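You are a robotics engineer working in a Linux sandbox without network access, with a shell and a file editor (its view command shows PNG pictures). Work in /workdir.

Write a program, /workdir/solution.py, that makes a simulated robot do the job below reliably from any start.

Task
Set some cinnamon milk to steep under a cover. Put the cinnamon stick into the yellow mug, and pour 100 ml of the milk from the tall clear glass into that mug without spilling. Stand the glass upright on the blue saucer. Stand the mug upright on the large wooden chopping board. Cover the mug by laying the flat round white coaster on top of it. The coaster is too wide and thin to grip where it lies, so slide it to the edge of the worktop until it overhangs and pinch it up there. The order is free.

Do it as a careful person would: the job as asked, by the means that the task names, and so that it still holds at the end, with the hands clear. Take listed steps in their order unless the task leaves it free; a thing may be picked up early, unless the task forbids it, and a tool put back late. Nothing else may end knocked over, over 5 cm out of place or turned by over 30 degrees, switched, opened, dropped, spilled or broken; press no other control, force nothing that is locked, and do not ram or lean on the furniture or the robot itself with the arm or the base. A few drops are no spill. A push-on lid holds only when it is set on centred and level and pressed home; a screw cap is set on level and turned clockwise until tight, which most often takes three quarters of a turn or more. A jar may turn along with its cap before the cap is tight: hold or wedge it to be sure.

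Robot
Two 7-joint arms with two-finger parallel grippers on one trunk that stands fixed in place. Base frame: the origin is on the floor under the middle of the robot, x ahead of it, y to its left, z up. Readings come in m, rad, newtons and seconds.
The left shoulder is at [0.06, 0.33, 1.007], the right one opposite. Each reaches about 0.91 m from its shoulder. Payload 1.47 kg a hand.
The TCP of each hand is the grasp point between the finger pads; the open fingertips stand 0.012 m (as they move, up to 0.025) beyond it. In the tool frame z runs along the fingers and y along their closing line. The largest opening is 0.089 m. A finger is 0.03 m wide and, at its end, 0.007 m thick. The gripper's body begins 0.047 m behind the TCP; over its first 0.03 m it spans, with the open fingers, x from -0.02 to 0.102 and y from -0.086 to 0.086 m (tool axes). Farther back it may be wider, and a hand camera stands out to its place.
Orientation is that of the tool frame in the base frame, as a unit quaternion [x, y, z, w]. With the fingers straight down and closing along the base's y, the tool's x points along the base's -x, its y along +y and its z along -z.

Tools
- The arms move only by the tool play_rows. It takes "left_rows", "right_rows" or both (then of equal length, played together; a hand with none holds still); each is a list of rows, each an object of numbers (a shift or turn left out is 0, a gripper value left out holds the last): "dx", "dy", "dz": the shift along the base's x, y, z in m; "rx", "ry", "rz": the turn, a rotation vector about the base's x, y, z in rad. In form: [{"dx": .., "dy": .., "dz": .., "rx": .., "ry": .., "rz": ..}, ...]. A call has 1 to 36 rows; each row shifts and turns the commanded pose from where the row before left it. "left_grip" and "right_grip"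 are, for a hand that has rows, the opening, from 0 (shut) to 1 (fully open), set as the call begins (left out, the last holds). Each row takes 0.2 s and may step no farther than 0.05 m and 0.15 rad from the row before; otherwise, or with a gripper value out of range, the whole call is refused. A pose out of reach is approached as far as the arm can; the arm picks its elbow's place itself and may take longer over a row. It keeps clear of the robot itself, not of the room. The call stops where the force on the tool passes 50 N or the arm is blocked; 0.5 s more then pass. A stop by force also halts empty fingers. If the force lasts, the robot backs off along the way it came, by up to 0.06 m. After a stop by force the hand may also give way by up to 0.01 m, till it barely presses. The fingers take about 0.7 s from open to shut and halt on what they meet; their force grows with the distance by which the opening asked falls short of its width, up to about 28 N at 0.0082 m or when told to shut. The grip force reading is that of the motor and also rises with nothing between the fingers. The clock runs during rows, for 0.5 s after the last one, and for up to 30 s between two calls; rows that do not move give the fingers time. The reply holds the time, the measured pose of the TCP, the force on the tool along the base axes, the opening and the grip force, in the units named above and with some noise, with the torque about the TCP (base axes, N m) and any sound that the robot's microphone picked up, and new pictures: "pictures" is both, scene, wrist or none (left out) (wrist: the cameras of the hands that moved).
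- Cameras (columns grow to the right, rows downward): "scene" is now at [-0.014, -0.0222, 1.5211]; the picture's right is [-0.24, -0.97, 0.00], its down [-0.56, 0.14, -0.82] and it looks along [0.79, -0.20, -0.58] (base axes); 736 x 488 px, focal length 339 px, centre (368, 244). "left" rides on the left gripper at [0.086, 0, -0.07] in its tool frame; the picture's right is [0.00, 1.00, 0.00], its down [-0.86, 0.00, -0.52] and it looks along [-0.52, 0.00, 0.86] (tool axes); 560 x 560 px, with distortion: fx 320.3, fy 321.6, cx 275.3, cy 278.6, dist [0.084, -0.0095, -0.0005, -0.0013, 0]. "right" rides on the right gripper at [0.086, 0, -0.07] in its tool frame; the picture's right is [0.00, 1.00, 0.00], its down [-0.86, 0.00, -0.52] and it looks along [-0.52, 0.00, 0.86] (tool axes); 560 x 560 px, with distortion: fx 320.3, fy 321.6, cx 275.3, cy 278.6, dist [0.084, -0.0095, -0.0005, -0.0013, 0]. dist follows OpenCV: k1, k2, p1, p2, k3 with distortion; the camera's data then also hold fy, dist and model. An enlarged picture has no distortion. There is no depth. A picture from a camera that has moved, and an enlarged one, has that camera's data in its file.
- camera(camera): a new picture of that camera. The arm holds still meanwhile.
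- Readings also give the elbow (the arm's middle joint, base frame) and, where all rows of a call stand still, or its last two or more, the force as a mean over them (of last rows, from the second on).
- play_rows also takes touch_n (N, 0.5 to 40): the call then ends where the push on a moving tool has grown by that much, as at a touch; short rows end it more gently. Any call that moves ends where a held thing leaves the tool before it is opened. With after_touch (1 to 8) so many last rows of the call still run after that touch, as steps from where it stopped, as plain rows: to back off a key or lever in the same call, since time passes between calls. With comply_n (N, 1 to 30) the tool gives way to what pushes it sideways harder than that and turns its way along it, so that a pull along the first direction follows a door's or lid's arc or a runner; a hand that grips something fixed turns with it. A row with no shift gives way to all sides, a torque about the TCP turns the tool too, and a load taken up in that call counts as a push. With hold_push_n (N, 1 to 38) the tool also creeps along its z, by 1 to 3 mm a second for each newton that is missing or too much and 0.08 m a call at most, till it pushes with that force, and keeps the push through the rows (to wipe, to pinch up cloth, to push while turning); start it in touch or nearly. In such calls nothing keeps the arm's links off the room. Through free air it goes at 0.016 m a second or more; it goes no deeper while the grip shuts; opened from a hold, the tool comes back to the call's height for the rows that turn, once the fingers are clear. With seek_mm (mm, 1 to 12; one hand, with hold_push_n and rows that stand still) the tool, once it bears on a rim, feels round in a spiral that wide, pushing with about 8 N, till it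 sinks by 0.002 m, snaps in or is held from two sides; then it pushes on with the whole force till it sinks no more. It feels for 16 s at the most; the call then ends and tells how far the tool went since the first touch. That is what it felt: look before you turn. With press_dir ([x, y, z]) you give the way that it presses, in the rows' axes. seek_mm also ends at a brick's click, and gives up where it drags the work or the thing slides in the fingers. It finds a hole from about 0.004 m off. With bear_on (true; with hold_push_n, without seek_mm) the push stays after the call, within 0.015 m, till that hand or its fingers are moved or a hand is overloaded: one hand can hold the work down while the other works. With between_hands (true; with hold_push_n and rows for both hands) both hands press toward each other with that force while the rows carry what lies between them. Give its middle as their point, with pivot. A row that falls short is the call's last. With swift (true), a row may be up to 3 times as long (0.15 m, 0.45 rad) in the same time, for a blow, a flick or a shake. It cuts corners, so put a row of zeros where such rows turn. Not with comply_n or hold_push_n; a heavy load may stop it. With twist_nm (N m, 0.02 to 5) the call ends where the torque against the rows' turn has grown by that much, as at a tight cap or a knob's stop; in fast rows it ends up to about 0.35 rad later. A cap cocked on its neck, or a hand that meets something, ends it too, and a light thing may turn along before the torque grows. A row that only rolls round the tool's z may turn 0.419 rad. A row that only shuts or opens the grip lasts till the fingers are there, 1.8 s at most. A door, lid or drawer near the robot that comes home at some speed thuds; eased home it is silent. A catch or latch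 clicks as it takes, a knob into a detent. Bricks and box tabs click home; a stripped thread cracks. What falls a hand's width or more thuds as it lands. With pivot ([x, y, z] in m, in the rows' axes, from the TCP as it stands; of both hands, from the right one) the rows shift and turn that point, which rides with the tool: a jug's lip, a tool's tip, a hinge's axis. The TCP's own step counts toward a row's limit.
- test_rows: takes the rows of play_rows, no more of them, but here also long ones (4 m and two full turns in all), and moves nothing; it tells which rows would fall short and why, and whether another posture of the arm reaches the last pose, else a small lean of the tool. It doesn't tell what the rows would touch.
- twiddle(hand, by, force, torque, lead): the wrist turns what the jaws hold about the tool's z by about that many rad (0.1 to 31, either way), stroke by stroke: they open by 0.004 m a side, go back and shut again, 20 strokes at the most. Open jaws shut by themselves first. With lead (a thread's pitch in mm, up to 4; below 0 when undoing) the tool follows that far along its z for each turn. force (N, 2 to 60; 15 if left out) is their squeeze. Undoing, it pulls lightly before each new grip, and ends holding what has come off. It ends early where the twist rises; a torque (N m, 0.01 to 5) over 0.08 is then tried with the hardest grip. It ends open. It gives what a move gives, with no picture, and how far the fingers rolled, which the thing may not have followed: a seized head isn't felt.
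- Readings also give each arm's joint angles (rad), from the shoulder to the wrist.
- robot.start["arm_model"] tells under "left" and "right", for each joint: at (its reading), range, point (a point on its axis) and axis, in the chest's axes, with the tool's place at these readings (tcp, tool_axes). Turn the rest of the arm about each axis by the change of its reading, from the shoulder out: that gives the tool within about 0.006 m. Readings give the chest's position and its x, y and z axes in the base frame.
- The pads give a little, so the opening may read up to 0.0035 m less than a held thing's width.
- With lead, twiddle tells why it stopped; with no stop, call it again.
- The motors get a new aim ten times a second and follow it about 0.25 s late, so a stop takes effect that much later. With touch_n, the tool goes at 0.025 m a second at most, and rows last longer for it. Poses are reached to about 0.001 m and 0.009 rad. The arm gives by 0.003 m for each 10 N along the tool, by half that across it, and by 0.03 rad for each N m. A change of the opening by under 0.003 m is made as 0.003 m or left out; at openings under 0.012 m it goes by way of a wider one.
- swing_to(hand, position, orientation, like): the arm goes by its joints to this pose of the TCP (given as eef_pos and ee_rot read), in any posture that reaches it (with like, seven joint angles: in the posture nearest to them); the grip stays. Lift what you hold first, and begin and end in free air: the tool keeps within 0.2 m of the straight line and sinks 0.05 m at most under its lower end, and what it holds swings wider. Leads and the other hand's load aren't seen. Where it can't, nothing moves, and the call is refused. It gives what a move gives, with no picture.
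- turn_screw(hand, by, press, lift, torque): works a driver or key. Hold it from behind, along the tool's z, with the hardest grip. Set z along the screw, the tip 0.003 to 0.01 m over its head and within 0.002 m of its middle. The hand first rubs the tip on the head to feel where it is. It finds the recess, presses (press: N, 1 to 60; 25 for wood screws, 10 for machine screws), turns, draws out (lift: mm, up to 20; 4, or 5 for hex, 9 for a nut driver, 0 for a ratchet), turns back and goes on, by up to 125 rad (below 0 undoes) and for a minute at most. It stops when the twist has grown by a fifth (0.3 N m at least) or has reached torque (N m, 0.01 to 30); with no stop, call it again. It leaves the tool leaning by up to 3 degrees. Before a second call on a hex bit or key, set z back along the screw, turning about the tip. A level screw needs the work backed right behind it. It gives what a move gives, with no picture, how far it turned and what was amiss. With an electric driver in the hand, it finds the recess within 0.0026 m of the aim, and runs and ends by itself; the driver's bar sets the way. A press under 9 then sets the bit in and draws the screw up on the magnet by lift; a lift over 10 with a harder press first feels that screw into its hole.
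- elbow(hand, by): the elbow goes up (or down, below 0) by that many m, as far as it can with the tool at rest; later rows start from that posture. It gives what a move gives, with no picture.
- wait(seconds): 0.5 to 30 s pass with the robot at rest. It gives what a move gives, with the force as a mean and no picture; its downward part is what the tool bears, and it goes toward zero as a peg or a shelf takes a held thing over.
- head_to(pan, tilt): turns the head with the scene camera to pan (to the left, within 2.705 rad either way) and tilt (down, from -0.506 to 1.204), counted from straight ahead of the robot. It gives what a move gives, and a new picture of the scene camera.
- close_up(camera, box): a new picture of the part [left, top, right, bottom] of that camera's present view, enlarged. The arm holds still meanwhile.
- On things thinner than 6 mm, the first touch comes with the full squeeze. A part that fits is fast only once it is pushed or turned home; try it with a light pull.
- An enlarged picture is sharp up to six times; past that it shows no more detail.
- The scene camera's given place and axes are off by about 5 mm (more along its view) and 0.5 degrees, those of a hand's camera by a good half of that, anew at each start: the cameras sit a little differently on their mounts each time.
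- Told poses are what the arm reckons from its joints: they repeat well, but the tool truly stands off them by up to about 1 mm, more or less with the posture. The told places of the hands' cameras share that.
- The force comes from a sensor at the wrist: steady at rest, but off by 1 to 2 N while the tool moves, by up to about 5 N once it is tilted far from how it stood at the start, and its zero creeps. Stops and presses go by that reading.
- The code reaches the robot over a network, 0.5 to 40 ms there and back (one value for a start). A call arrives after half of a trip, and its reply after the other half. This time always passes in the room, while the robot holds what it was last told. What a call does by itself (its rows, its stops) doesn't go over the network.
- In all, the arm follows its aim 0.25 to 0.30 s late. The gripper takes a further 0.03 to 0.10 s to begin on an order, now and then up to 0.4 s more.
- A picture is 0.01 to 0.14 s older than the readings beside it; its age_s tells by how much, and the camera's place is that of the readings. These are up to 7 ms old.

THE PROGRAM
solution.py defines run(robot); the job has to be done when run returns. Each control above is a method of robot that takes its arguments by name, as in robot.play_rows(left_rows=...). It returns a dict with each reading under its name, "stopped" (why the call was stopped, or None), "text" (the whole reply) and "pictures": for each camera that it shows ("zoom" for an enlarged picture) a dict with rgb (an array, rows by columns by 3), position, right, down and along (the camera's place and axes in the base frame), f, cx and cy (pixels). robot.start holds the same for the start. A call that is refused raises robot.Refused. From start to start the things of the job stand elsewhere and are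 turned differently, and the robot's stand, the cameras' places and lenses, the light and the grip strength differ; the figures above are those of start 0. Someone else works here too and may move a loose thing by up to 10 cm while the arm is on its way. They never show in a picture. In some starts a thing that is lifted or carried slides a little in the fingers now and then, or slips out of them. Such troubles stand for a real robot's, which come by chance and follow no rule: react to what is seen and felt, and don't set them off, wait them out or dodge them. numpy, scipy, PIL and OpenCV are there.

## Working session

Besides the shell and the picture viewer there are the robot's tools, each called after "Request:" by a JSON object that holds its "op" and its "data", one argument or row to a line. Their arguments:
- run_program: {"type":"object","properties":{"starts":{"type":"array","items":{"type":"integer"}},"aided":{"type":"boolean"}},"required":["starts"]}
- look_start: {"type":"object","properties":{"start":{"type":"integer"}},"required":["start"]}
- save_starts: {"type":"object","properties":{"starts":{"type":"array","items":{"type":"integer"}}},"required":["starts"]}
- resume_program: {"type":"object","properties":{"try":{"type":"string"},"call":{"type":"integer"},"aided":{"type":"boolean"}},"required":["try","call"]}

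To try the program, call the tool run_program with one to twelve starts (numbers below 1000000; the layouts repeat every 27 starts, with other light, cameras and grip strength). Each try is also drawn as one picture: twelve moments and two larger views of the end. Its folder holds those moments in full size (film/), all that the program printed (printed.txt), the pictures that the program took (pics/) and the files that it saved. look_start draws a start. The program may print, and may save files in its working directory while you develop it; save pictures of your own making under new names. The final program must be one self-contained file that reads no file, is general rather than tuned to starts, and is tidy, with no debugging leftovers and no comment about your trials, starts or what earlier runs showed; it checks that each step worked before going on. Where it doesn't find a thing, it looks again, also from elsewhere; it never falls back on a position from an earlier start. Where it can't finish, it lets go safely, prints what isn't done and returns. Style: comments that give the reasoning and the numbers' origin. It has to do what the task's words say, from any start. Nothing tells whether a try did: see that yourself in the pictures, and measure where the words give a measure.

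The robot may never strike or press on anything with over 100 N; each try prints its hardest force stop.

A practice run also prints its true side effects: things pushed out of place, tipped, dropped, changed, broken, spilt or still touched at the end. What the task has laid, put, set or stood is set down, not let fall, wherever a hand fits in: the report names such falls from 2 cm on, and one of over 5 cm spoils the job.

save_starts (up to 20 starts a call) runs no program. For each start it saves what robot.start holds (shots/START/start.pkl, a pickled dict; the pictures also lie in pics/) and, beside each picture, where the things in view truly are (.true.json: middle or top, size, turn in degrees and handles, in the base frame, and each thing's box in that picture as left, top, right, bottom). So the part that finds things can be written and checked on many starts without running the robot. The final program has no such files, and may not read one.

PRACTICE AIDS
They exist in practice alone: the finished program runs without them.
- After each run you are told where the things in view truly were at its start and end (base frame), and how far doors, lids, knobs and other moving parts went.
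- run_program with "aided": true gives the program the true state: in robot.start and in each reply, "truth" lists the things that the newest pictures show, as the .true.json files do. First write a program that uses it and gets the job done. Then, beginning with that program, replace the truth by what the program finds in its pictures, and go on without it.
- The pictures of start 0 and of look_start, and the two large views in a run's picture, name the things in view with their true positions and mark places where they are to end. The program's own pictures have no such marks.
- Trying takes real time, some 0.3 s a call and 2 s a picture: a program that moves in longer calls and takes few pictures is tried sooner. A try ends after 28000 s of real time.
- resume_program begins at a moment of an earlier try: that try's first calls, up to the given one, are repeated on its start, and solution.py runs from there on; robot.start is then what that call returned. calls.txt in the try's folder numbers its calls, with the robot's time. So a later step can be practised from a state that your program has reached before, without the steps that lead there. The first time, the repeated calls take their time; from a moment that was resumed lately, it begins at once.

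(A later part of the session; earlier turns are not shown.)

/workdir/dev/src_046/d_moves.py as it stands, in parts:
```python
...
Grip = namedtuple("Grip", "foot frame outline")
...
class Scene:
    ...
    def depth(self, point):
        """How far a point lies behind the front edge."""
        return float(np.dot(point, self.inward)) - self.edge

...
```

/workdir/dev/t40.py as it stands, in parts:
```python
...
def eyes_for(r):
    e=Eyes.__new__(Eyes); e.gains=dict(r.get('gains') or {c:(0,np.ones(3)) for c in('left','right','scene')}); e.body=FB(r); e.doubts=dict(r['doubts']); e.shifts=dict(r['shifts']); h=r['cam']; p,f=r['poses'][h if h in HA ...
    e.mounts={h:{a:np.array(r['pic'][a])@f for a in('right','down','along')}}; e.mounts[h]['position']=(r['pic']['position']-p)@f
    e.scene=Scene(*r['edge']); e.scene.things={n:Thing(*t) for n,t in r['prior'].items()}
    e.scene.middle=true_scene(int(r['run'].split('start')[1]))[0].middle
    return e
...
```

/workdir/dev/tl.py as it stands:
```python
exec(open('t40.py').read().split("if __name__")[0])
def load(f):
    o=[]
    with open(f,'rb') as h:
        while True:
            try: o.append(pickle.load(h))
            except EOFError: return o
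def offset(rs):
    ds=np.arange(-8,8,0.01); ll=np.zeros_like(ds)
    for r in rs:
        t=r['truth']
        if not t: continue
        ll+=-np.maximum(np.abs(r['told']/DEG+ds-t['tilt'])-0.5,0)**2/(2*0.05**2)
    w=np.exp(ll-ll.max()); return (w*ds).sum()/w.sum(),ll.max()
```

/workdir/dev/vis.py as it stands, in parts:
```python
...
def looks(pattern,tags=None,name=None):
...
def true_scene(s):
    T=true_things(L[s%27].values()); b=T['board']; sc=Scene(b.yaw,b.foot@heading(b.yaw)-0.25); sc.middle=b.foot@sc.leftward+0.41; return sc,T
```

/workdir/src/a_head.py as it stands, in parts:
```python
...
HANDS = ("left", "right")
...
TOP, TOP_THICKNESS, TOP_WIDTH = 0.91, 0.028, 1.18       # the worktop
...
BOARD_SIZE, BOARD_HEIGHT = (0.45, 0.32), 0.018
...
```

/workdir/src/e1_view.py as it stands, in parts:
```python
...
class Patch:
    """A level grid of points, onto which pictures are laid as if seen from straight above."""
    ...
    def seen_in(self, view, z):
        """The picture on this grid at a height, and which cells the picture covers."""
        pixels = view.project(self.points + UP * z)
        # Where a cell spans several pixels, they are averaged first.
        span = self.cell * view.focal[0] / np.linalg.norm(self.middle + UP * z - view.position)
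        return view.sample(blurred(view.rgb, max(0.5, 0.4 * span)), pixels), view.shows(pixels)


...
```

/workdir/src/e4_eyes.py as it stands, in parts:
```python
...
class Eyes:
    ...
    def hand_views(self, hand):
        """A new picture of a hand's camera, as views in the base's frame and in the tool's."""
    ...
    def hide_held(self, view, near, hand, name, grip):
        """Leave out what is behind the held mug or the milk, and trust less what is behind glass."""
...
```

```bash
cd /workdir; cat src/d_moves.py
```

```text
# ---------------------------------------------------------------------------------------------
# The scene, and the ways in which each stage of the job can be done
# ---------------------------------------------------------------------------------------------

# "foot" is the middle of a thing's underside; "yaw" points along the stick or to the handle.
Thing = namedtuple("Thing", "foot yaw")

# A held thing's foot and axes in the tool frame, and its outline as spheres in its own axes.
Grip = namedtuple("Grip", "foot frame outline")

# Where a hand's swings begin and end: they may sink 0.05, and the glass is 0.14 tall.
HIGH = TOP + 0.25

# Side grips, as (pitch of the fingers, height of the TCP, how far it stops short of the axis, cost).
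# Each is as low as the palm, 0.047 behind the TCP, allows: the more of a vessel stands above the
# pads, the further it can slide before it is lost, and the flatter the fingers, the more does.
SIDE_GRIPS = {"mug": ((12 * DEG, 0.048, 0.007, 0.0), (20 * DEG, 0.055, 0.008, 1.0),
                      (30 * DEG, 0.060, 0.008, 1.6), (45 * DEG, 0.070, 0.005, 3.2),
                      (62 * DEG, 0.066, 0.005, 3.2)),
              "glass": ((20 * DEG, 0.070, 0.005, 0.0), (26 * DEG, 0.075, 0.007, 0.3))}
WIDTHS = {"mug": 0.080, "glass": 0.059, "stick": STICK_WIDTH, "coaster": COASTER_HEIGHT}
STAND_OFF = 0.085       # from here the open fingertips are 0.03 clear of the mug
CARRY = 0.035           # vessels are carried low, just over the board and saucer, in case they slip

STICK_OPENING = 0.036   # leaves 0.012 to either side of the stick
STICK_END = 0.014       # the stick is held this far from its end, so that the rest can hang down
FINGER_HALF = 0.015     # half the width of a finger

OVERHANG_DEPTH = 0.024  # the coaster's middle stays this far on the worktop: 0.042 overhangs
PINCH_OPENING = 0.04
PINCH_RADIUS = MUG_RADIUS + 0.005   # the lower fingertip has to stay outside the mug's rim

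MOST_TILT = 88 * DEG    # the glass is all but empty there


def fan(middle, reach, step):
    """Angles to both sides of a middle one, each with a small cost for its distance from it."""
    count = int(round(reach / step))
    return [(middle + k * step, 0.15 * (k * step) ** 2) for k in range(-count, count + 1)]


def outline(name, yaw=0.0):
    """A thing's outline as spheres about its foot; yaw turns the mug's handle."""
    if name == "mug":
        handle = [heading(yaw) * (HANDLE_REACH - 0.012) + UP * z for z in (0.025, 0.047, 0.069)]
        return np.vstack([spheres(circle(MUG_RADIUS, 0, 10), 0), spheres(handle, 0.012),
                          spheres(UP * MUG_HEIGHT / 2, MUG_RADIUS),
                          spheres(circle(MUG_RADIUS, MUG_HEIGHT, 10), 0)])
    if name == "glass":
        return np.vstack([spheres(circle(GLASS_FOOT_RADIUS, 0, 8), 0),
                          spheres(np.outer((0.03, 0.055, 0.08, 0.108), UP), (0.028, 0.029, 0.030, 0.031)),
                          spheres(circle(GLASS_RADIUS, GLASS_HEIGHT, 8), 0)])
    if name == "coaster":
        return spheres(circle(COASTER_RADIUS, 0, 14), 0)
    return spheres([(x, 0, STICK_HEIGHT / 2) for x in (-0.035, 0, 0.035)], STICK_HEIGHT / 2)


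def grip_on(foot, axes, shape, place, frame):
    """The grip of a tool at (place, frame) on a thing at (foot, axes)."""
    return Grip((foot - place) @ frame, frame.T @ axes, shape)


def slip(before, after):
    """How far a held thing has slid and turned between two grips."""
    return np.linalg.norm([after.foot - before.foot, turn_between(before.frame, after.frame)], axis=1)


def carrying(grip, foot, axes, width, touch=()):
    """The leg that brings a held thing to a foot and axes."""
    frame = axes @ grip.frame.T
    load = spheres(grip.outline[:, :3] @ grip.frame.T + grip.foot, grip.outline[:, 3])
    return Leg(foot - frame @ grip.foot, frame, width, load, touch)


class Scene:
    """What is known of the worktop and the things on it."""

    def __init__(self, facing, edge):
        self.facing, self.edge = facing, edge       # the front edge: its inward bearing and distance
        self.inward, self.leftward = heading(facing), heading(facing + np.pi / 2)
        self.middle = 0.0           # where along that edge the worktop's middle is, to about 0.05
        self.things = {}
        self.missing = set()        # things that were searched for in vain; they stay as obstacles
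        self.spiced = False         # whether the stick is in the mug
        self.filled = None          # the milk that the glass held at first
        self.milk = None            # and what it holds now

    def knows(self, *names):
        return all(name in self.things and name not in self.missing for name in names)

    def spice(self):
        self.spiced = True
        self.things.pop("stick", None)

    def owed(self):
        """The milk that has yet to go into the mug."""
        return DOSE - max(self.filled - self.milk - UNSEEN, 0.0)

    def poured(self):
        """A pour is true to about 4 ml, so 5 ml short is not topped up; an empty glass gives no more."""
        return self.filled is not None and (self.owed() < 5 or self.milk < 10)

    def covered(self):
        return "coaster" in self.things and self.things["coaster"].foot[2] > TOP + MUG_HEIGHT / 2

    def depth(self, point):
        """How far a point lies behind the front edge."""
        return float(np.dot(point, self.inward)) - self.edge

    def spot(self, along, depth):
        """The point of the worktop at a place along its edge and a depth behind it."""
        return self.leftward * along + self.inward * (self.edge + depth) + UP * TOP

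    def within_ends(self, points, margin):
        return np.abs(points @ self.leftward - self.middle) < TOP_WIDTH / 2 - margin

    def on_board(self, points, margin):
        """Whether points lie over the board, at least a margin from its edges."""
        if "board" not in self.things:
            return np.zeros(points.shape[:-1], bool)
        foot, yaw = self.things["board"]
        offsets = np.abs((points - foot) @ turn(UP * yaw))[..., :2]
        return np.all(offsets < np.array(BOARD_SIZE) / 2 - margin, axis=-1)

    def ground(self, name, points):
        """The heights at which a thing rests if its middle is over these points."""
        heights = TOP + BOARD_HEIGHT * (self.on_board(points, 0.0) & (name != "board"))
        for upper, lower, reach, rise in (("coaster", "mug", MUG_RADIUS, MUG_HEIGHT),
                                          ("glass", "saucer", 0.03, SAUCER_WELL)):
            if name == upper and lower in self.things:
                foot = self.things[lower].foot
                heights = np.where(flat(points - foot) < reach, foot[2] + rise, heights)
        return heights

    def free_spots(self, name, around):
        """The nearest level, free places for a vessel, 0.04 apart, as (foot, cost)."""
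        radius = MUG_RADIUS if name == "mug" else GLASS_RADIUS
        points = around + np.vstack([circle(reach, 0, 24) for reach in np.arange(0, 0.3, 0.01)])
        on_board = self.on_board(points, radius)
        points[:, 2] = TOP + BOARD_HEIGHT * on_board
        level = on_board | self.within_ends(points, 0.12) & ~self.on_board(points, -radius - 0.01)
        others = [prism for other, prism in self.obstacles().items()
                  if other in self.things and other not in (name, "board")]
        free = gaps(others, points[:, None], radius + 0.015).min((1, 2)) > 0
        spots = []
        for point in points[level & free]:
            if self.depth(point) > 0.06 and all(flat(point - spot) > 0.04 for spot in spots):
                spots.append(point)
        return [(spot, 10 * flat(spot - around)) for spot in spots[:12]]

    def slab(self, near, far, high):
        middle = self.inward * (self.edge + (near + far) / 2)
        return Prism(middle[0], middle[1], self.facing, (far - near) / 2, 2.0, 0.0, 0.0, high)

    def obstacles(self):
        # Whatever stands behind the job's things is kept clear of as one block, and so is the
        # far side of the aisle, which is 0.97 wide.
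        behind = max([0.3] + [self.depth(thing.foot) for name, thing in self.things.items()
                              if name != "board"]) + 0.09
        found = {"worktop": self.slab(0.0, 2.0, TOP), "behind": self.slab(behind, 2.0, TOP + 0.12),
                 "aisle": self.slab(-2.0, -0.9, 2.5)}
        for name, (foot, yaw) in self.things.items():
            x, y, z = foot
            if name == "board":
                found[name] = Prism(x, y, yaw, BOARD_SIZE[0] / 2, BOARD_SIZE[1] / 2, 0, z, z + BOARD_HEIGHT)
            elif name == "stick":
                found[name] = Prism(x, y, yaw, STICK_LENGTH / 2, STICK_WIDTH / 2, 0, z, z + STICK_HEIGHT)
            else:
                radius, height = {"mug": (MUG_RADIUS, MUG_HEIGHT), "glass": (GLASS_RADIUS, GLASS_HEIGHT),
                                  "saucer": (SAUCER_RADIUS, SAUCER_HEIGHT),
                                  "coaster": (COASTER_RADIUS, COASTER_HEIGHT)}[name]
                found[name] = post(foot, radius, z, z + height)
            if name == "mug":
                x, y, _ = foot + heading(yaw) * (HANDLE_REACH - 0.02)
                found["handle"] = Prism(x, y, yaw, 0.013, 0.0, 0.007, z + HANDLE_LOW, z + HANDLE_HIGH)
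        return found


class Moves:
    """Stages for the planner. Each lists its options, given the hand and the choices so far."""

    def __init__(self, scene, arms):
        self.scene, self.arms = scene, arms

    def outward(self, hand, point):
        """The bearing from a shoulder to a point, along which the arm reaches best."""
        return bearing(point - self.arms[hand].shoulder)

    def overhead(self, hand, place, frame, width, **extras):
        """The leg to high over a place, drawn in to where the wrist is at most 0.58 from the shoulder."""
        wrist = at_height(place, HIGH) - 0.25 * frame[:, 2] - self.arms[hand].shoulder
        excess = max(0.0, flat(wrist) - np.sqrt(0.58 ** 2 - wrist[2] ** 2))
        drawn_in = at_height(place, HIGH) - heading(bearing(wrist)) * min(excess, 0.2)
        return Leg(drawn_in, frame, width, **extras)

    def afresh(self, failed, stage, hand, choice):
        """A stage's options; those within 20 degrees of an orientation that has failed are less liked."""
        def repeats(frame):
            return sum(np.linalg.norm(turn_between(other, frame)) < 20 * DEG for other in failed)

        return [option._replace(cost=option.cost + 0.4 * repeats(option.legs[-1].frame))
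                for option in stage(hand, choice)]

    def look_out(self, point, hand, choice):
        """High over the worktop, where the camera looks steeply at a point or as near to it as can be."""
        options = []
        for aside in (0.0, 0.12, -0.12, 0.3, -0.3, 0.5, -0.5):
            aim = at_height(point, HIGH + 0.02) + self.scene.leftward * aside
            for azimuth, cost in fan(self.outward(hand, aim), 30 * DEG, 30 * DEG):
                leg = Leg(aim - heading(azimuth) * 0.17, tool_frame(azimuth, 35 * DEG), OPEN)
                options.append(Option([leg], cost + 10 * abs(aside), {}))
        return options

    def routes(self, start, end):
        """Ways for a held thing's foot, as (three waypoints, cost): low, round either side, or over."""
        low, middle = max(TOP + CARRY, end[2] + 0.017), (start + end) / 2
        if flat(end - start) < 0.025:
            z = max(start[2], end[2] + 0.017)
            return [([at_height(point, z) for point in (start, middle, end)], 0.0)]
        # The way round the front stays over the worktop, so that what slips does not go to the floor.
        front = middle - self.scene.inward * np.clip(self.scene.depth(middle) - 0.05, 0.0, 0.13)
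        rear, routes = middle + 0.09 * self.scene.inward, []
        for via, z, cost in ((middle, low, 0.0), (front, low, 0.25), (rear, low, 0.3),
                             (middle, TOP + GLASS_HEIGHT + 0.03, 1.2)):
            # Passing over the saucer is less liked, since a vessel that slid lower would take it along.
            if "saucer" in self.scene.things:
                spans = flat(np.linspace((start, via), (via, end), 20) - self.scene.things["saucer"].foot)
                cost += 0.5 * (spans.min() < SAUCER_RADIUS + MUG_RADIUS)
            routes.append(([at_height(point, z) for point in (start, via, end)], cost))
        return routes

    def carry(self, name, choice, waypoints, azimuth):
        """Legs that take the held thing, upright, through waypoints and round to an azimuth."""
        gone = (("all", name),) + ((("all", "handle"),) if name == "mug" else ())
        swept = (azimuth - choice["azimuth"] + np.pi) % (2 * np.pi) - np.pi
        lifting = gone + (("load", "worktop"), ("load", "board"), ("load", "saucer"))
        return [carrying(choice["grip"], point, turn(UP * (choice["azimuth"] + share * swept)),
                         choice["width"], touch)
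                for point, share, touch in zip(waypoints, (0, 0.5, 1), (lifting, gone, gone))]

    # ----- the mug and the glass -----

    def side_pose(self, name, choice):
        """The tool's pose when it grips a vessel."""
        place = (self.scene.things[name].foot + UP * choice["height"]
                 - heading(choice["azimuth"]) * choice["short"])
        return place, tool_frame(choice["azimuth"], choice["pitch"])

    def reach_vessel(self, name, hand, choice):
        """From high up to a place before the vessel from which the hand's camera sees all of it."""
        options = []
        for azimuth, cost in fan(self.outward(hand, self.scene.things[name].foot), 75 * DEG, 15 * DEG):
            for pitch, height, short, grip_cost in SIDE_GRIPS[name]:
                settled = {"azimuth": azimuth, "pitch": pitch, "height": height, "short": short}
                place, frame = self.side_pose(name, settled)
                near = place - heading(azimuth) * STAND_OFF + UP * 0.04
                options.append(Option([self.overhead(hand, near, frame, OPEN), Leg(near, frame, OPEN)],
                                      cost + grip_cost, settled))
        return options

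    def take_vessel(self, name, hand, choice):
        """Level with the grip, then straight in, so that the pads slide along the round wall."""
        foot, yaw = self.scene.things[name]
        azimuth = choice["azimuth"]
        place, frame = self.side_pose(name, choice)
        grip = grip_on(foot, turn(UP * azimuth), outline(name, yaw - azimuth), place, frame)
        legs = [Leg(place - heading(azimuth) * STAND_OFF, frame, OPEN),
                Leg(place, frame, OPEN, touch=(("all", name),))]
        return [Option(legs, 0.0, {"grip": grip, "foot": foot, "width": WIDTHS[name],
                                   "handle": yaw - azimuth})]

    def put_vessel(self, name, spots, hand, choice):
        """Carry a vessel to one of the spots, given as (foot, cost), and stand it there."""
        options = []
< truncated lines 275-290 >
... ("all", "handle")) if name == "mug" else (("all", name),)
        return [Option([Leg(back, leg.frame, OPEN, touch=gone),
                        self.overhead(hand, back, leg.frame, OPEN, touch=gone)], 0.0, {})]

    def board_spots(self):
        """Places on the board, with the mug's wall at least 0.065 from its edges."""
        foot, yaw = self.scene.things["board"]
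        spots = [foot + UP * BOARD_HEIGHT + heading(yaw) * along + heading(yaw + np.pi / 2) * across
                 for along in (-0.10, -0.06, 0.06, 0.10) for across in (-0.05, 0.0, 0.05)]
        # Everything else is brought to the mug, so it should be near the arm that reaches the
        # glass; with its fingers steeply down, as for the stick, an arm works well out to 0.65.
        glass = self.scene.things.get("glass", self.scene.things["mug"]).foot
        shoulder = min((arm.shoulder for arm in self.arms.values()),
                       key=lambda point: flat(point - glass) + 2 * flat(point - foot))
        costs = [8 * max(0.0, flat(spot - shoulder) - 0.65) + 2 * flat(spot - foot) for spot in spots]
        return sorted(zip(spots, costs), key=lambda pair: pair[1])[:3]

    def saucer_spots(self):
        return [(self.scene.things["saucer"].foot + UP * SAUCER_WELL, 0.0)]

    # ----- pouring -----

    def tipped(self, choice, tilt):
        """The leg that holds the glass at a tilt, with its lip over the mug and its wall off the rim."""
        mug = self.scene.things["mug"].foot
        toward = heading(choice["azimuth"] + choice["slant"])
        slope = tilt + np.arctan2(GLASS_RADIUS - GLASS_FOOT_RADIUS, GLASS_HEIGHT)
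        # The wall keeps 0.012 from the rim, more while the glass is still upright. The lip ends
        # 0.008 short of the mug's axis, since the stream leaves it with some speed.
        gap, lip = np.interp(tilt, (0, 30 * DEG), (0.025, 0.012)), -0.008
        rise = min(0.075, (gap + (lip + MUG_RADIUS) * np.cos(slope)) / np.sin(slope))
        if slope < np.pi / 4:
            lip = min(lip, (rise * np.sin(slope) - gap) / np.cos(slope) - MUG_RADIUS)
        axes = turn(np.cross(UP, toward) * tilt) @ turn(UP * choice["azimuth"])
        foot = (mug + toward * lip + UP * (MUG_HEIGHT + rise)
                - axes @ (heading(choice["slant"]) * GLASS_RADIUS + UP * GLASS_HEIGHT))
        return carrying(choice["grip"], foot, axes, choice["width"], (("all", "glass"), ("load", "mug")))

    def bring_glass(self, hand, choice):
        """Carry the glass to the mug's side.

        It will be tipped slantwise: straight sideways the palm would bear on the mug's rim, and
        straight ahead the wrist would have to climb high over it.
        """
        options = []
        for azimuth, cost in fan(self.outward(hand, self.scene.things["mug"].foot), 60 * DEG, 20 * DEG):
            for slant, slant_cost in ((45, 0.0), (-45, 0.0), (28, 0.2), (-28, 0.2), (58, 0.2), (-58, 0.2)):
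                settled = {**choice, "azimuth": azimuth, "slant": slant * DEG}
                stance = self.tipped(settled, 0.0)
                settled["foot"] = foot = stance.place + stance.frame @ choice["grip"].foot
                for waypoints, route_cost in self.routes(choice["foot"], foot - UP * 0.017):
                    legs = self.carry("glass", choice, waypoints, azimuth)
                    legs.append(stance._replace(touch=legs[-1].touch))
                    options.append(Option(legs, cost + slant_cost + route_cost, settled))
        return options

    def tip_glass(self, hand, choice):
        """All the way over and back."""
        tilts = (15 * DEG, 30 * DEG, 50 * DEG, 70 * DEG, MOST_TILT, 60 * DEG, 30 * DEG, 0.0)
        return [Option([self.tipped(choice, tilt) for tilt in tilts], 0.0, {})]

    # ----- the stick -----

    def stick_pose(self, choice):
        """The tool's pose with the lowest corner of its pads on the worktop beside the stick."""
        azimuth, pitch = choice["azimuth"], choice["pitch"]
        corner = self.scene.things["stick"].foot - heading(azimuth) * (STICK_LENGTH / 2 - STICK_END)
        place = corner + tool_frame(azimuth, pitch) @ (FINGER_HALF, 0, -fingertip(STICK_WIDTH))
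        return place, tool_frame(azimuth, pitch, choice["roll"])

    def reach_stick(self, hand, choice):
        """The fingers slope along the stick, over one of its ends."""
        yaw, options = self.scene.things["stick"].yaw, []
        for azimuth in (yaw, yaw + np.pi):
            for pitch, cost in ((42, 0.0), (52, 0.1), (62, 0.3), (75, 0.6), (87, 0.8)):
                for roll in (0.0, np.pi):
                    settled = {"azimuth": azimuth, "pitch": pitch * DEG, "roll": roll}
                    place, frame = self.stick_pose(settled)
                    near = place + UP * 0.06 - heading(azimuth) * 0.02
                    options.append(Option([self.overhead(hand, near, frame, STICK_OPENING),
                                           Leg(near, frame, STICK_OPENING)], cost + 0.05 * roll, settled))
        return options

    def take_stick(self, hand, choice):
        foot, yaw = self.scene.things["stick"]
        azimuth = yaw if np.cos(yaw - choice["azimuth"]) > 0 else yaw + np.pi
        place, frame = self.stick_pose({**choice, "azimuth": azimuth})
        grip = grip_on(foot, turn(UP * azimuth), outline("stick"), place, frame)
        touch = (("all", "stick"), ("fingers", "worktop"), ("fingers", "board"), ("load", "worktop"),
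                 ("load", "board"))
        lifted = foot + UP * 0.04
        legs = [Leg(place + UP * 0.025, frame, STICK_OPENING),
                Leg(place, frame, STICK_OPENING, touch=touch),
                carrying(grip, lifted, turn(UP * azimuth), STICK_WIDTH, touch)]
        raised = self.overhead(hand, place, frame, STICK_WIDTH, load=legs[-1].load, touch=touch)
        return [Option(legs + [raised], 0.0, {"grip": grip, "azimuth": azimuth})]

    def stick_in_mug(self, choice):
        """Legs to over the mug and into it, with the hand rolled over so that the stick hangs down."""
        grip, pitch = choice["grip"], choice["drop pitch"]
        frame = tool_frame(choice["drop azimuth"], pitch, choice["roll"] + np.pi)
        axes = frame @ grip.frame
        held = grip.foot + grip.frame @ (STICK_END - STICK_LENGTH / 2, 0, 0)
        # The held end goes 0.02 past the mug's axis and the free end to 0.005 over its floor,
        # unless the fingers' lower edge would then come within 0.007 of the near rim.
        past, rim = 0.02, np.sqrt(MUG_INNER ** 2 - 0.021 ** 2)
        clear = MUG_HEIGHT + (2 * FINGER_HALF + 0.007 - (past + rim) * np.sin(pitch)) / np.cos(pitch)
        height = max(MUG_FLOOR + 0.005 - axes[2, 0] * (STICK_LENGTH - STICK_END), clear)
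        point = heading(choice["drop azimuth"]) * past + UP * height
        foot = self.scene.things["mug"].foot + point + frame @ (grip.foot - held)
        # On the way in, the free end starts over the mug's axis, in case the stick has turned.
        free = point + axes[:, 0] * (STICK_LENGTH - STICK_END)
        gone = (("all", "stick"),)
        return [carrying(grip, foot + at_height(-free, 0.11), axes, STICK_WIDTH, gone),
                carrying(grip, foot, axes, STICK_WIDTH, gone + (("fingers", "mug"), ("load", "mug"),
                                                                ("load", "board")))]

    def bring_stick(self, hand, choice):
        options = []
        for azimuth, cost in fan(self.outward(hand, self.scene.things["mug"].foot), 150 * DEG, 30 * DEG):
            for pitch, pitch_cost in ((72, 0.0), (62, 0.1), (52, 0.3), (40, 0.5), (30, 0.7)):
                # The stick has to hang within 28 degrees of upright to fit the mug's bore.
                if 88 * DEG < pitch * DEG + choice["pitch"] < 118 * DEG:
                    settled = {**choice, "drop azimuth": azimuth, "drop pitch": pitch * DEG}
                    over = self.stick_in_mug(settled)[0]
                    turned = self.overhead(hand, over.place, over.frame, STICK_WIDTH,
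                                           load=over.load, touch=over.touch)
                    options.append(Option([turned, over], 0.2 * cost + pitch_cost, settled))
        return options

    def put_stick(self, hand, choice):
        over, inside = self.stick_in_mug(choice)
        out = Leg(inside.place + UP * 0.07, inside.frame, 0.02, touch=inside.touch)
        return [Option([over, inside, out, self.overhead(hand, out.place, out.frame, 0.02)], 0.0, {})]

    # ----- the coaster -----

    def reach_coaster(self, hand, choice):
        """Shut fingers over the coaster's middle."""
        foot, options = self.scene.things["coaster"].foot, []
        for azimuth, cost in fan(self.outward(hand, foot), 80 * DEG, 40 * DEG):
            for pitch, pitch_cost in ((90, 0.0), (70, 0.3), (50, 0.6)):
                frame = tool_frame(azimuth, pitch * DEG)
                near = foot + UP * 0.15 - heading(azimuth) * 0.09 * np.cos(pitch * DEG)
                options.append(Option([self.overhead(hand, near, frame, 0.0), Leg(near, frame, 0.0)],
                                      cost + pitch_cost, {"frame": frame}))
        return options

    def slide_coaster(self, ends, hand, choice):
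        """Press on its middle and draw it to one of the ends, given as (place along the edge, cost)."""
        foot, frame, options = self.scene.things["coaster"].foot, choice["frame"], []
        lowest = frame @ (-FINGER_HALF if frame[2, 0] > 0.05 else 0.0, 0, fingertip(0.0))
        place = foot + UP * COASTER_HEIGHT - lowest
        # It may brush past the board, whose place is only known to 0.015, so it is drawn smaller.
        grip = grip_on(foot, np.eye(3), spheres(circle(COASTER_RADIUS - 0.015, 0, 14), 0), place, frame)
        touch = (("all", "coaster"), ("fingers", "worktop"), ("load", "worktop"))
        if foot[2] > TOP:
            touch += (("fingers", "board"), ("load", "board"))
        for along, cost in ends:
            end = self.scene.spot(along, OVERHANG_DEPTH)
            drawn = carrying(grip, end, np.eye(3), 0.0, touch)
            legs = [Leg(place + UP * 0.015, frame, 0.0), Leg(place, frame, 0.0, touch=touch), drawn,
                    Leg(drawn.place + UP * 0.03, frame, 0.0, touch=touch),
                    self.overhead(hand, drawn.place, frame, 0.0)]
            options.append(Option(legs, cost, {"foot": end}))
        return options

    def pinch_pose(self, choice):
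        frame = tool_frame(choice["azimuth"], 0.0, choice["roll"])
        place = (self.scene.things["coaster"].foot + UP * COASTER_HEIGHT / 2
                 - frame[:, 2] * (PINCH_RADIUS + fingertip(COASTER_HEIGHT)))
        return place, frame

    def reach_overhang(self, hand, choice):
        """Level fingers, one over the other, before the overhang and high enough to look at it."""
        options = []
        # A coaster that lies askew on the mug is pinched again, from wherever it stands out.
        for azimuth, cost in (fan(self.outward(hand, self.scene.things["mug"].foot), 90 * DEG, 15 * DEG)
                              if self.scene.covered() else fan(self.scene.facing, 30 * DEG, 10 * DEG)):
            for roll in (-np.pi / 2, np.pi / 2):
                settled = {"azimuth": azimuth, "roll": roll}
                place, frame = self.pinch_pose(settled)
                near = place - frame[:, 2] * 0.04 + UP * 0.10
                options.append(Option([self.overhead(hand, near, frame, PINCH_OPENING),
                                       Leg(near, frame, PINCH_OPENING)], cost, settled))
        return options

    def pinch_coaster(self, hand, choice):
        foot = self.scene.things["coaster"].foot
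        place, frame = self.pinch_pose(choice)
        axes = turn(UP * choice["azimuth"])
        grip = grip_on(foot, axes, outline("coaster"), place, frame)
        touch = (("all", "coaster"), ("load", "worktop"), ("load", "mug"))
        # The hand goes up and a little back, to take the lower knuckle round the edge.
        lifted = foot - frame[:, 2] * 0.01 + UP * 0.09
        legs = [Leg(place - frame[:, 2] * 0.04, frame, PINCH_OPENING),
                Leg(place, frame, PINCH_OPENING, touch=touch),
                carrying(grip, lifted, axes, COASTER_HEIGHT, touch)]
        return [Option(legs, 0.0, {"grip": grip, "foot": lifted})]

    def bring_coaster(self, hand, choice):
        """To just before the mug, and high enough for the camera to see its rim."""
        mug, options = self.scene.things["mug"], []
        rim = mug.foot + UP * MUG_HEIGHT
        for azimuth, cost in fan(self.outward(hand, rim), 75 * DEG, 15 * DEG):
            # The lower finger opens to below the top of the handle, so it has to pass beside it.
            if np.cos(mug.yaw - azimuth) < -np.cos(30 * DEG):
                continue
            for rise, rise_cost in ((0.075, 0.0), (0.04, 0.3), (0.11, 0.3)):
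                before = rim - heading(azimuth) * 0.05 + UP * rise
                start = at_height(choice["foot"], before[2])
                legs = self.carry("coaster", {**choice, "width": COASTER_HEIGHT},
                                  (start, (start + before) / 2, before), azimuth)
                options.append(Option(legs, cost + rise_cost, {"azimuth": azimuth}))
        return options

    def lay_coaster(self, hand, choice):
        """Down onto the rim, then straight back from under it, and up."""
        rim, axes = self.scene.things["mug"].foot + UP * MUG_HEIGHT, turn(UP * choice["azimuth"])
        touch = (("all", "coaster"), ("load", "mug"), ("fingers", "mug"), ("fingers", "handle"))
        over, laid = (carrying(choice["grip"], rim + UP * rise, axes, COASTER_HEIGHT, touch)
                      for rise in (0.025, 0.0))
        back = laid.place - laid.frame[:, 2] * 0.06
        return [Option([over, laid, Leg(back, laid.frame, 0.025, touch=touch),
                        self.overhead(hand, back, laid.frame, 0.025, touch=touch)], 0.0, {})]


def parked(arm, hand, scene):
    """A folded posture, 66 degrees to the side: out of the head's view, yet clear of the aisle."""
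    side = 1 if hand == "left" else -1
    return np.array([arm.sense * (scene.facing + side * 66 * DEG), -0.3, 0.0, 1.8, 0.0, 1.45, 0.0])


def robot_obstacles(arms, hand, other_joints):
    """The robot's own stand, head and arm bases, and the other arm where it rests."""
    found = {"stand": Prism(0.0, 0.0, 0.0, 0.22, 0.45, 0.0, 0.0, 0.76),
             "neck": post((-0.05, 0.0), 0.06, 0.7, 1.6), "head": post((-0.02, 0.0), 0.11, 1.38, 1.65)}
    for name, arm in arms.items():
        found[name + " base"] = post(arm.shoulder, 0.075 if name == hand else 0.11, 0.7, 1.08)
        if name != hand:
            place, _, points, _ = arm.forward(other_joints[None])
            for label, point in (("elbow", points[0, 3]), ("wrist", points[0, 5]), ("hand", place[0])):
                found["other " + label] = post(point, 0.12, point[2] - 0.12, point[2] + 0.12)
    return found
```

```bash
cd /workdir; sed -n 1,128p runs/047_start222/trace.txt | cut -c1-150; cat dev/t34.py
```

```text
edge -45.0 0.4782 0.4077
PIC 1 scene survey/survey/head_views t=12.4
PIC 2 zoom survey/survey t=12.4
PIC 3 scene survey/survey/head_views t=13.8
PIC 4 zoom survey/survey t=13.8
PIC 5 scene survey/survey/head_views t=15.2
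PIC 6 zoom survey/survey t=15.2
PIC 7 scene survey/survey/head_views t=16.6
PIC 8 zoom survey/survey t=16.6
middle 0.405
gains (955, array([1.    , 0.9868, 0.9619]))
  sight board 0.2866 0.0266 [ 0.4616 -0.6604  0.    ] 0.91
  sight board 0.5826 0.0244 [ 0.4684 -0.5748  0.    ] 0.91
  sight board 0.6401 0.0244 [ 0.4722 -0.5711  0.    ] 0.91
  sight board 0.68 0.0246 [ 0.4689 -0.5675  0.    ] 0.91
  sight saucer -0.6059 0.0203 [-0.0016 -0.6772  0.    ] 0.91
  sight saucer 0.0 0.0173 [ 0.1868 -0.476   0.    ] 0.91
  sight saucer 0.9532 0.0271 [ 0.7704 -0.1745  0.    ] 0.91
  sight saucer 0.9531 0.0267 [ 0.7713 -0.1711  0.    ] 0.91
  sight mug -1.0 0.0312 [-0.3531 -0.9179  0.    ] 0.91
  sight mug 0.0 0.0176 [ 0.1868 -0.4764  0.    ] 0.91
  sight mug 0.9373 0.029 [ 0.6971 -0.4005  0.    ] 0.91
  sight mug 0.0 0.0202 [ 0.5446 -0.1186  0.    ] 0.91
  sight glass -0.5784 0.021 [-0.0884 -0.6634  0.    ] 0.91
  sight glass 0.2812 0.0188 [ 0.392  -0.2882  0.    ] 0.91
  sight glass 0.374 0.0226 [ 0.5255 -0.3109  0.    ] 0.91
  sight glass 0.6724 0.0319 [ 0.833  -0.0135  0.    ] 0.91
  sight coaster -0.6777 0.0186 [ 0.083  -0.5887  0.    ] 0.91
  sight coaster 0.2034 0.0174 [ 0.2211 -0.4592  0.    ] 0.91
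  sight coaster 0.5281 0.0215 [ 0.5815 -0.2338  0.    ] 0.91
  sight coaster 0.2382 0.0219 [ 0.6277 -0.1393  0.    ] 0.91
  sight stick 0.0 0.0281 [ 0.0694 -0.9179  0.    ] 0.91
  sight stick 0.0 0.0232 [ 0.3523 -0.6351  0.    ] 0.91
  sight stick 0.9751 0.0265 [ 0.7264 -0.2898  0.    ] 0.91
  sight stick 0.9755 0.0262 [ 0.7275 -0.286   0.    ] 0.91
PIC 9 scene survey/survey t=23.6
begin left 0.0462 [ 0.1907  0.6249  0.7068  1.1622 -0.6777  0.5508  0.3509] 1
PIC 10 left survey/look_out/look_round/hand_views t=27.1
shift left [ 0.0015 -0.0006  0.0094] 0.6502
  sight board 0.6839 0.0054 [ 0.8057 -0.4574  0.    ] 0.91
  sight saucer 0.9243 0.0032 [ 0.7542 -0.1743  0.    ] 0.91
  sight mug 0.3868 0.0042 [ 0.6803 -0.3823  0.    ] 0.928
  sight glass 0.3977 0.0025 [ 0.7416 -0.1637  0.    ] 0.915
  sight coaster 0.6274 0.0036 [ 0.5666 -0.2335  0.    ] 0.91
  sight stick 0.9502 0.0035 [ 0.7089 -0.2816  0.    ] 0.928
begin right 0.1062 [-1.5508 -1.1169  1.2474  1.7285  0.8943  0.8379  0.1975] 1
PIC 11 right survey/look_out/look_round/hand_views t=38.0
shift right [-0.001  -0.0006  0.0092] 0.7196
  sight board 0.1001 0.0066 [ 0.841 -0.557  0.   ] 0.91
  sight saucer 0.8917 0.0033 [ 0.7535 -0.1721  0.    ] 0.91
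  sight mug 0.0532 0.0038 [ 0.6783 -0.3845  0.    ] 0.928
  sight glass 0.4535 0.0025 [ 0.711  -0.1673  0.    ] 0.91
  sight coaster 0.6392 0.0034 [ 0.5664 -0.231   0.    ] 0.91
  sight stick 0.9427 0.0033 [ 0.7077 -0.2798  0.    ] 0.928
begin left 0.0503 [ 0.4143  0.6911  0.7402  1.0704 -0.7305  0.5956  0.3511] 1
PIC 12 left survey/look_out/look_round/hand_views t=46.8
shift left [ 0.0019 -0.0005  0.0102] 0.5645
  sight board 0.4608 0.0051 [ 0.4663 -0.556   0.    ] 0.91
  sight mug 0.021 0.0032 [ 0.6753 -0.3878  0.    ] 0.928
  sight glass 0.3352 0.0028 [ 0.6822 -0.2233  0.    ] 0.91
  sight coaster 0.7202 0.0032 [ 0.5668 -0.233   0.    ] 0.91
  sight stick 0.962 0.0034 [ 0.7032 -0.288   0.    ] 0.928
begin left 0.0828 [ 0.7642  0.3233 -0.0928  1.3877 -0.8376  0.8529  1.1734] 1
PIC 13 left survey/look_out/look_round/hand_views t=53.0
shift left [ 0.0015 -0.0007  0.0088] 0.5455
  sight saucer 0.9469 0.0037 [ 0.7554 -0.1762  0.    ] 0.91
  sight mug -0.0005 0.0064 [ 0.6972 -0.3999  0.    ] 0.928
  sight glass 0.8398 0.0032 [ 0.815  -0.0188  0.    ] 0.91
  sight stick 0.0 0.0045 [ 0.7032 -0.288   0.    ] 0.91
begin left 0.0434 [ 0.8009  0.2903 -0.0976  1.4314 -0.8479  0.849   1.1877] 1
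PIC 14 left survey/look_out/look_round/hand_views t=58.4
shift left [ 0.0014 -0.0007  0.009 ] 0.5174
  sight saucer 0.9495 0.0037 [ 0.7557 -0.176   0.    ] 0.91
  sight mug -0.0003 0.0062 [ 0.6968 -0.4003  0.    ] 0.928
  sight glass 0.8629 0.0034 [ 0.8153 -0.0191  0.    ] 0.91
  sight stick 0.1236 0.0044 [ 0.7115 -0.2862  0.    ] 0.928
begin right 0.0639 [-0.637   0.5616  1.0874  1.4249 -0.9283  0.5483  0.5335] 1
PIC 15 right survey/look_out/look_round/hand_views t=67.8
  sight saucer 0.9012 0.0032 [ 0.7553 -0.1733  0.    ] 0.91
  sight mug -0.0003 0.004 [ 0.6969 -0.4002  0.    ] 0.928
  sight glass 0.7474 0.0035 [ 0.8162 -0.0206  0.    ] 0.91
  sight stick 0.9575 0.0033 [ 0.7145 -0.2823  0.    ] 0.928
begin right 0.09 [ 1.1865 -1.2638 -0.5266  2.5384 -1.1814  1.0818  0.8301] 1
PIC 16 right survey/look_out/look_round/hand_views t=74.2
  sight board 0.2753 0.005 [ 0.466  -0.5709  0.    ] 0.91
  sight saucer 0.8959 0.0054 [ 0.7501 -0.1741  0.    ] 0.91
  sight mug 0.0676 0.0045 [ 0.6571 -0.3895  0.    ] 0.928
  sight glass 0.6801 0.0089 [ 0.81   -0.0223  0.    ] 0.91
  sight coaster 0.5502 0.0036 [ 0.5669 -0.2322  0.    ] 0.91
  sight stick 0.7963 0.0045 [ 0.6934 -0.2857  0.    ] 0.928
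begin right 0.0199 [ 1.099  -0.8153 -0.8755  2.2277 -1.2449  0.7424  0.8313] 1
PIC 17 right survey/look_out/look_round/hand_views t=78.6
  sight board 0.3055 0.0042 [ 0.4492 -0.5588  0.    ] 0.91
  sight saucer 0.9059 0.0046 [ 0.7522 -0.1747  0.    ] 0.91
  sight mug 0.0081 0.0029 [ 0.6764 -0.3918  0.    ] 0.928
  sight stick 0.936 0.0036 [ 0.7018 -0.2911  0.    ] 0.928
begin left 0.0473 [-0.2757  0.6448  0.7155  1.1347 -0.6928  0.5639  0.3512] 1
PIC 18 left survey/look_out/look_round/hand_views t=89.3
shift left [ 0.0014 -0.0007  0.009 ] 0.6265
  sight mug -0.08 0.0052 [ 0.6285 -0.0341  0.    ] 0.91
begin right 3.071 [-0.8314  0.5577  1.2727  1.5362 -1.0257  0.5629  0.607 ] 1
PIC 19 right survey/look_out/look_round/hand_views t=96.2
  sight saucer 0.9054 0.0032 [ 0.755  -0.1731  0.    ] 0.91
  sight mug -0.0005 0.0037 [ 0.6965 -0.4006  0.    ] 0.928
  sight glass 0.6683 0.0038 [ 0.8158 -0.0198  0.    ] 0.91
  sight stick 0.9585 0.0032 [ 0.7135 -0.2832  0.    ] 0.928
begin left 0.0902 [ 0.1696  0.4212  0.9121  1.4485  0.4242  0.7101 -0.9793] 1
PIC 20 left survey/look_out/look_round/hand_views t=105.3
shift left [0.0009 0.0007 0.0111] 0.3717
  sight mug 0.4026 0.0046 [ 0.6644 -0.3845  0.    ] 0.928
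  sight coaster 0.3975 0.0036 [ 0.5676 -0.2319  0.    ] 0.91
begin right 0.0858 [-0.7208 -0.9922  0.2004  2.6256  0.4176  0.5602 -0.3058] 1
PIC 21 right survey/look_out/look_round/hand_views t=111.9
  sight board 0.587 0.0033 [ 0.4488 -0.5597  0.    ] 0.91
  sight mug 0.1267 0.0047 [ 0.6567 -0.4159  0.    ] 0.928
STEP stick_to_mug 111.9
begin right 1.3296 [-1.6145 -1.1931  1.1276  1.7129  0.4994  1.3315  0.8038] 2
PIC 22 right advance/stick_to_mug/reach/look_round/hand_views t=118.8
  sight board 0.6241 0.0046 [ 0.4589 -0.5493  0.    ] 0.91
  sight saucer 0.4309 0.0041 [ 0.7516 -0.1716  0.    ] 0.91
  sight mug 0.0035 0.003 [ 0.675  -0.3852  0.    ] 0.928
  sight coaster 0.6013 0.0032 [ 0.569  -0.2301  0.    ] 0.91
  sight stick 0.718 0.0034 [ 0.7019 -0.2874  0.    ] 0.928
PIC 23 right advance/stick_to_mug/reach/find/look_at/hand_views t=122.3
  sight stick 0.6922 0.0022 [ 0.7093 -0.2814  0.    ] 0.928
  sight board 0.1522 0.0093 [ 0.693  -0.6621  0.    ] 0.91
  sight mug 0.414 0.0035 [ 0.6806 -0.3754  0.    ] 0.928
TROUBLE Trouble('the fingertips did not meet the worktop beside the stick') 127.4 
exec(open('vis.py').read())
want=sys.argv[2:]; ims={}
for run in sorted({w.split(':')[0] for w in want}):
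    for r in looks(run.replace('_','_start')):
        if r['id'] in want: ims[r['id']]=r['pic']['rgb']
sheet([ims[w] for w in want],int(sys.argv[1]),400,labels=want)
```

```bash
cd /workdir/dev; export OMP_NUM_THREADS=1; python t34.py 3 047_222:10 047_222:11 047_222:12 047_222:21 047_222:22 047_222:9; cat vis.py | head -70
```

```text
import sys,pickle,glob,time,numpy as np
import os
files=['a_head.py','b_geometry.py','c_plan.py','d_moves.py']+sorted(f for f in os.listdir('/workdir/src') if f.startswith('e') and f.endswith('.py'))
for f in files: exec(compile(open('/workdir/src/'+f).read(),'/workdir/src/'+f,'exec'))
np.set_printoptions(precision=4,suppress=True,linewidth=170)
def trace(*a): pass
NAMES={'board':'large chopping board','mug':'yellow mug','glass':'tall glass','saucer':'saucer','coaster':'coaster','stick':'cinnamon stick'}
def true_things(truth):
    out={}
    for t in truth or []:
        for n,k in NAMES.items():
            if t['name']==k:
                y=np.radians(t['yaw'])
                if n=='board': c=at_height(t.get('top',t.get('centre')),TOP)
                else:
                    c=np.array(t['centre'],float); c[2]-=t['size'][2]/2
                    if n=='mug': c-=0.0175*heading(y)
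                out[n]=Thing(c,y)
    return out
def looks(pattern,tags=None,name=None):
    for f in sorted(glob.glob('/workdir/runs/'+pattern+'/looks.pkl')):
        with open(f,'rb') as h:
            i=0
            while True:
                try: r=pickle.load(h)
                except EOFError: break
                i+=1
                if (tags and r['tag'] not in tags) or (name and r.get('name')!=name): continue
                r['pic']['rgb']=cv2.imdecode(r['pic']['rgb'],1); r['run']=f.split('/')[-2]; r['id']=r['run'].replace('_start','_')+':%d'%i; r['T']=true_things(r['truth'])
                yield r
def sheet(ims,cols,H,out='/workdir/v/a.png',labels=None):
    o=[]
    for i,im in enumerate(ims):
        im=np.clip(im,0,255).astype(np.uint8)
        if im.ndim==2: im=np.dstack([im]*3)
        s=H/im.shape[0]; im=np.ascontiguousarray(cv2.resize(im,(int(im.shape[1]*s),H),interpolation=cv2.INTER_AREA if s<1 else cv2.INTER_CUBIC)[...,::-1])
        if labels: cv2.putText(im,str(labels[i]),(3,12),0,0.4,(0,0,0),3);cv2.putText(im,str(labels[i]),(3,12),0,0.4,(0,255,255),1)
        o.append(im)
    rows=[np.hstack(o[i:i+cols]) for i in range(0,len(o),cols)]; W=max(r.shape[1] for r in rows)
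    cv2.imwrite(out,np.vstack([np.pad(r,((0,0),(0,W-r.shape[1]),(0,0))) for r in rows]))
L=pickle.load(open('/workdir/dev/layouts.pkl','rb'))
def true_scene(s):
    T=true_things(L[s%27].values()); b=T['board']; sc=Scene(b.yaw,b.foot@heading(b.yaw)-0.25); sc.middle=b.foot@sc.leftward+0.41; return sc,T
```

View /workdir/v/a.png

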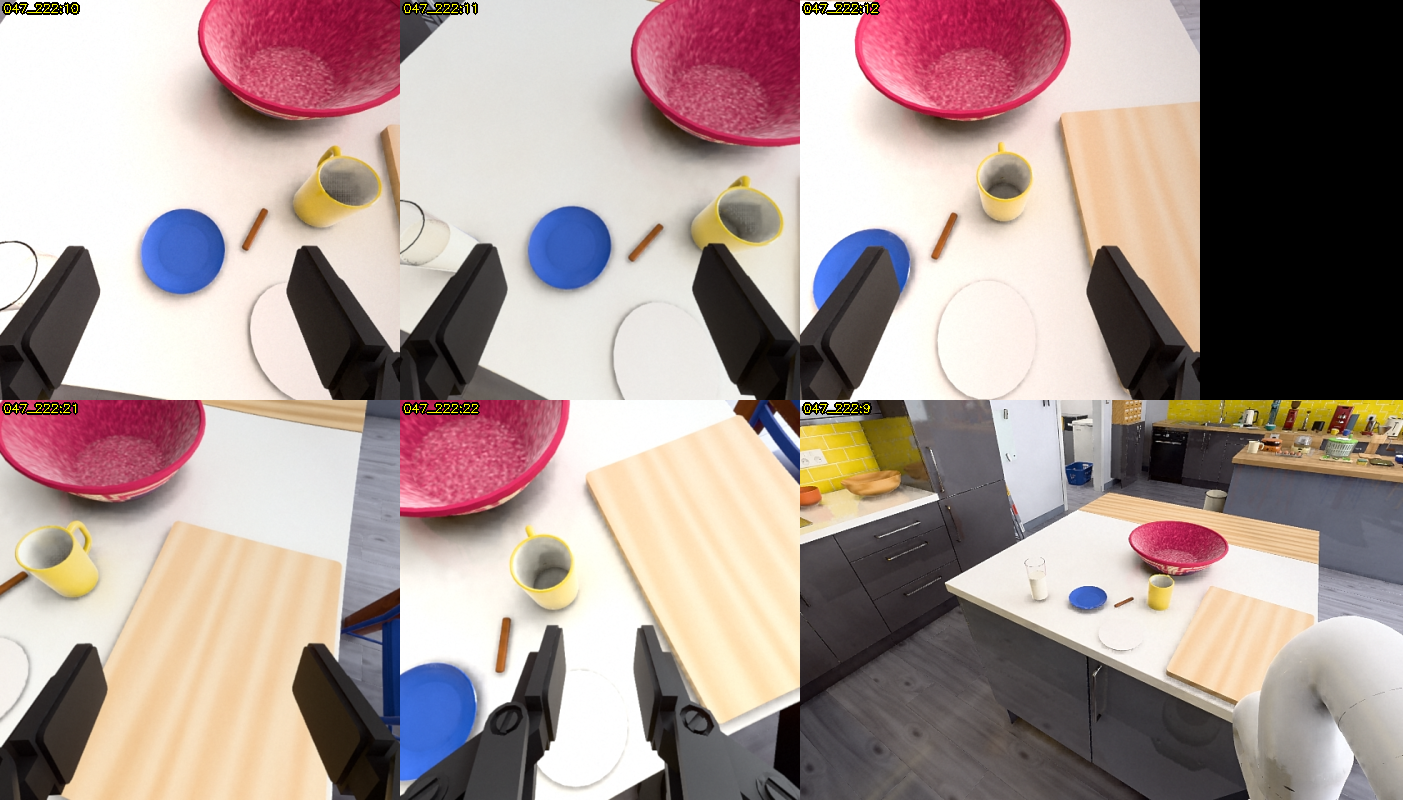

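```bash
cd /workdir/dev; export OMP_NUM_THREADS=1; cat > t99.py <<'E'
# collect board patches (hand looks + head looks) with truth, for tuning the board finder
exec(open('tl.py').read())
part=int(sys.argv[1]); out=[]
runs=sorted(os.path.basename(d) for d in glob.glob('/workdir/runs/0[34]*_start*') if os.path.exists(d+'/looks.pkl') and os.path.basename(d)[:3]>='036')
seen=set()
for run in runs[part::2]:
  if run.startswith('040'): continue
  gains={c:(0,np.ones(3)) for c in('left','right','scene')}
  st=int(run.split('start')[1]); tsc,TT=true_scene(st)
  for r in looks(run):
    if r['cam'] not in HANDS or r['tag'] not in ('look_round','look_at'): continue
    e=eyes_for(r); e.gains=gains; view,near=e.hand_views(r['cam']); sc=e.scene
    if r.get('name'):
        if r['name']!='mug': continue
        e.hide_held(view,near,r['cam'],'mug',Grip(*r['grip']))
    if view.axes[2,2]>-0.3: continue
    B=r['T'].get('board') or TT['board']
    aim=view.position+view.axes[2]*(TOP-view.position[2])/view.axes[2,2]
    patch=Patch(aim+sc.inward*(0.24-sc.depth(aim)),sc.facing,(0.45,0.6),0.005)
    rgb,cov=patch.seen_in(view,TOP+BOARD_HEIGHT*0.7)
    out.append(dict(id=r['id'],held=r.get('name'),survey='survey' in r['stack'],rgb=np.clip(rgb,0,255).round().astype(np.uint8),cov=cov,mid=patch.middle,yaw=patch.yaw,B=tuple(B),edge=(sc.facing,sc.edge,sc.middle),gain=gains[r['cam']],
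        cam=dict(position=view.position,axes=view.axes,focal=view.focal,centre=view.centre,distortion=view.distortion),clear=np.packbits(view.clear>0.5),prior=r['prior'].get('board')))
pickle.dump(out,open('/tmp/b%d.pkl'%part,'wb')); print(len(out))
E
ls -d /workdir/runs/0[34]*_start* | wc -l; df -h /tmp | tail -1; free -g | head -2; (python t99.py 0 & python t99.py 1; wait)
```

```text
184
/dev/vda        252G   17G   65G  21% /
               total        used        free      shared  buff/cache   available
Mem:               3           0           3           0           0           3
1669
1769
```

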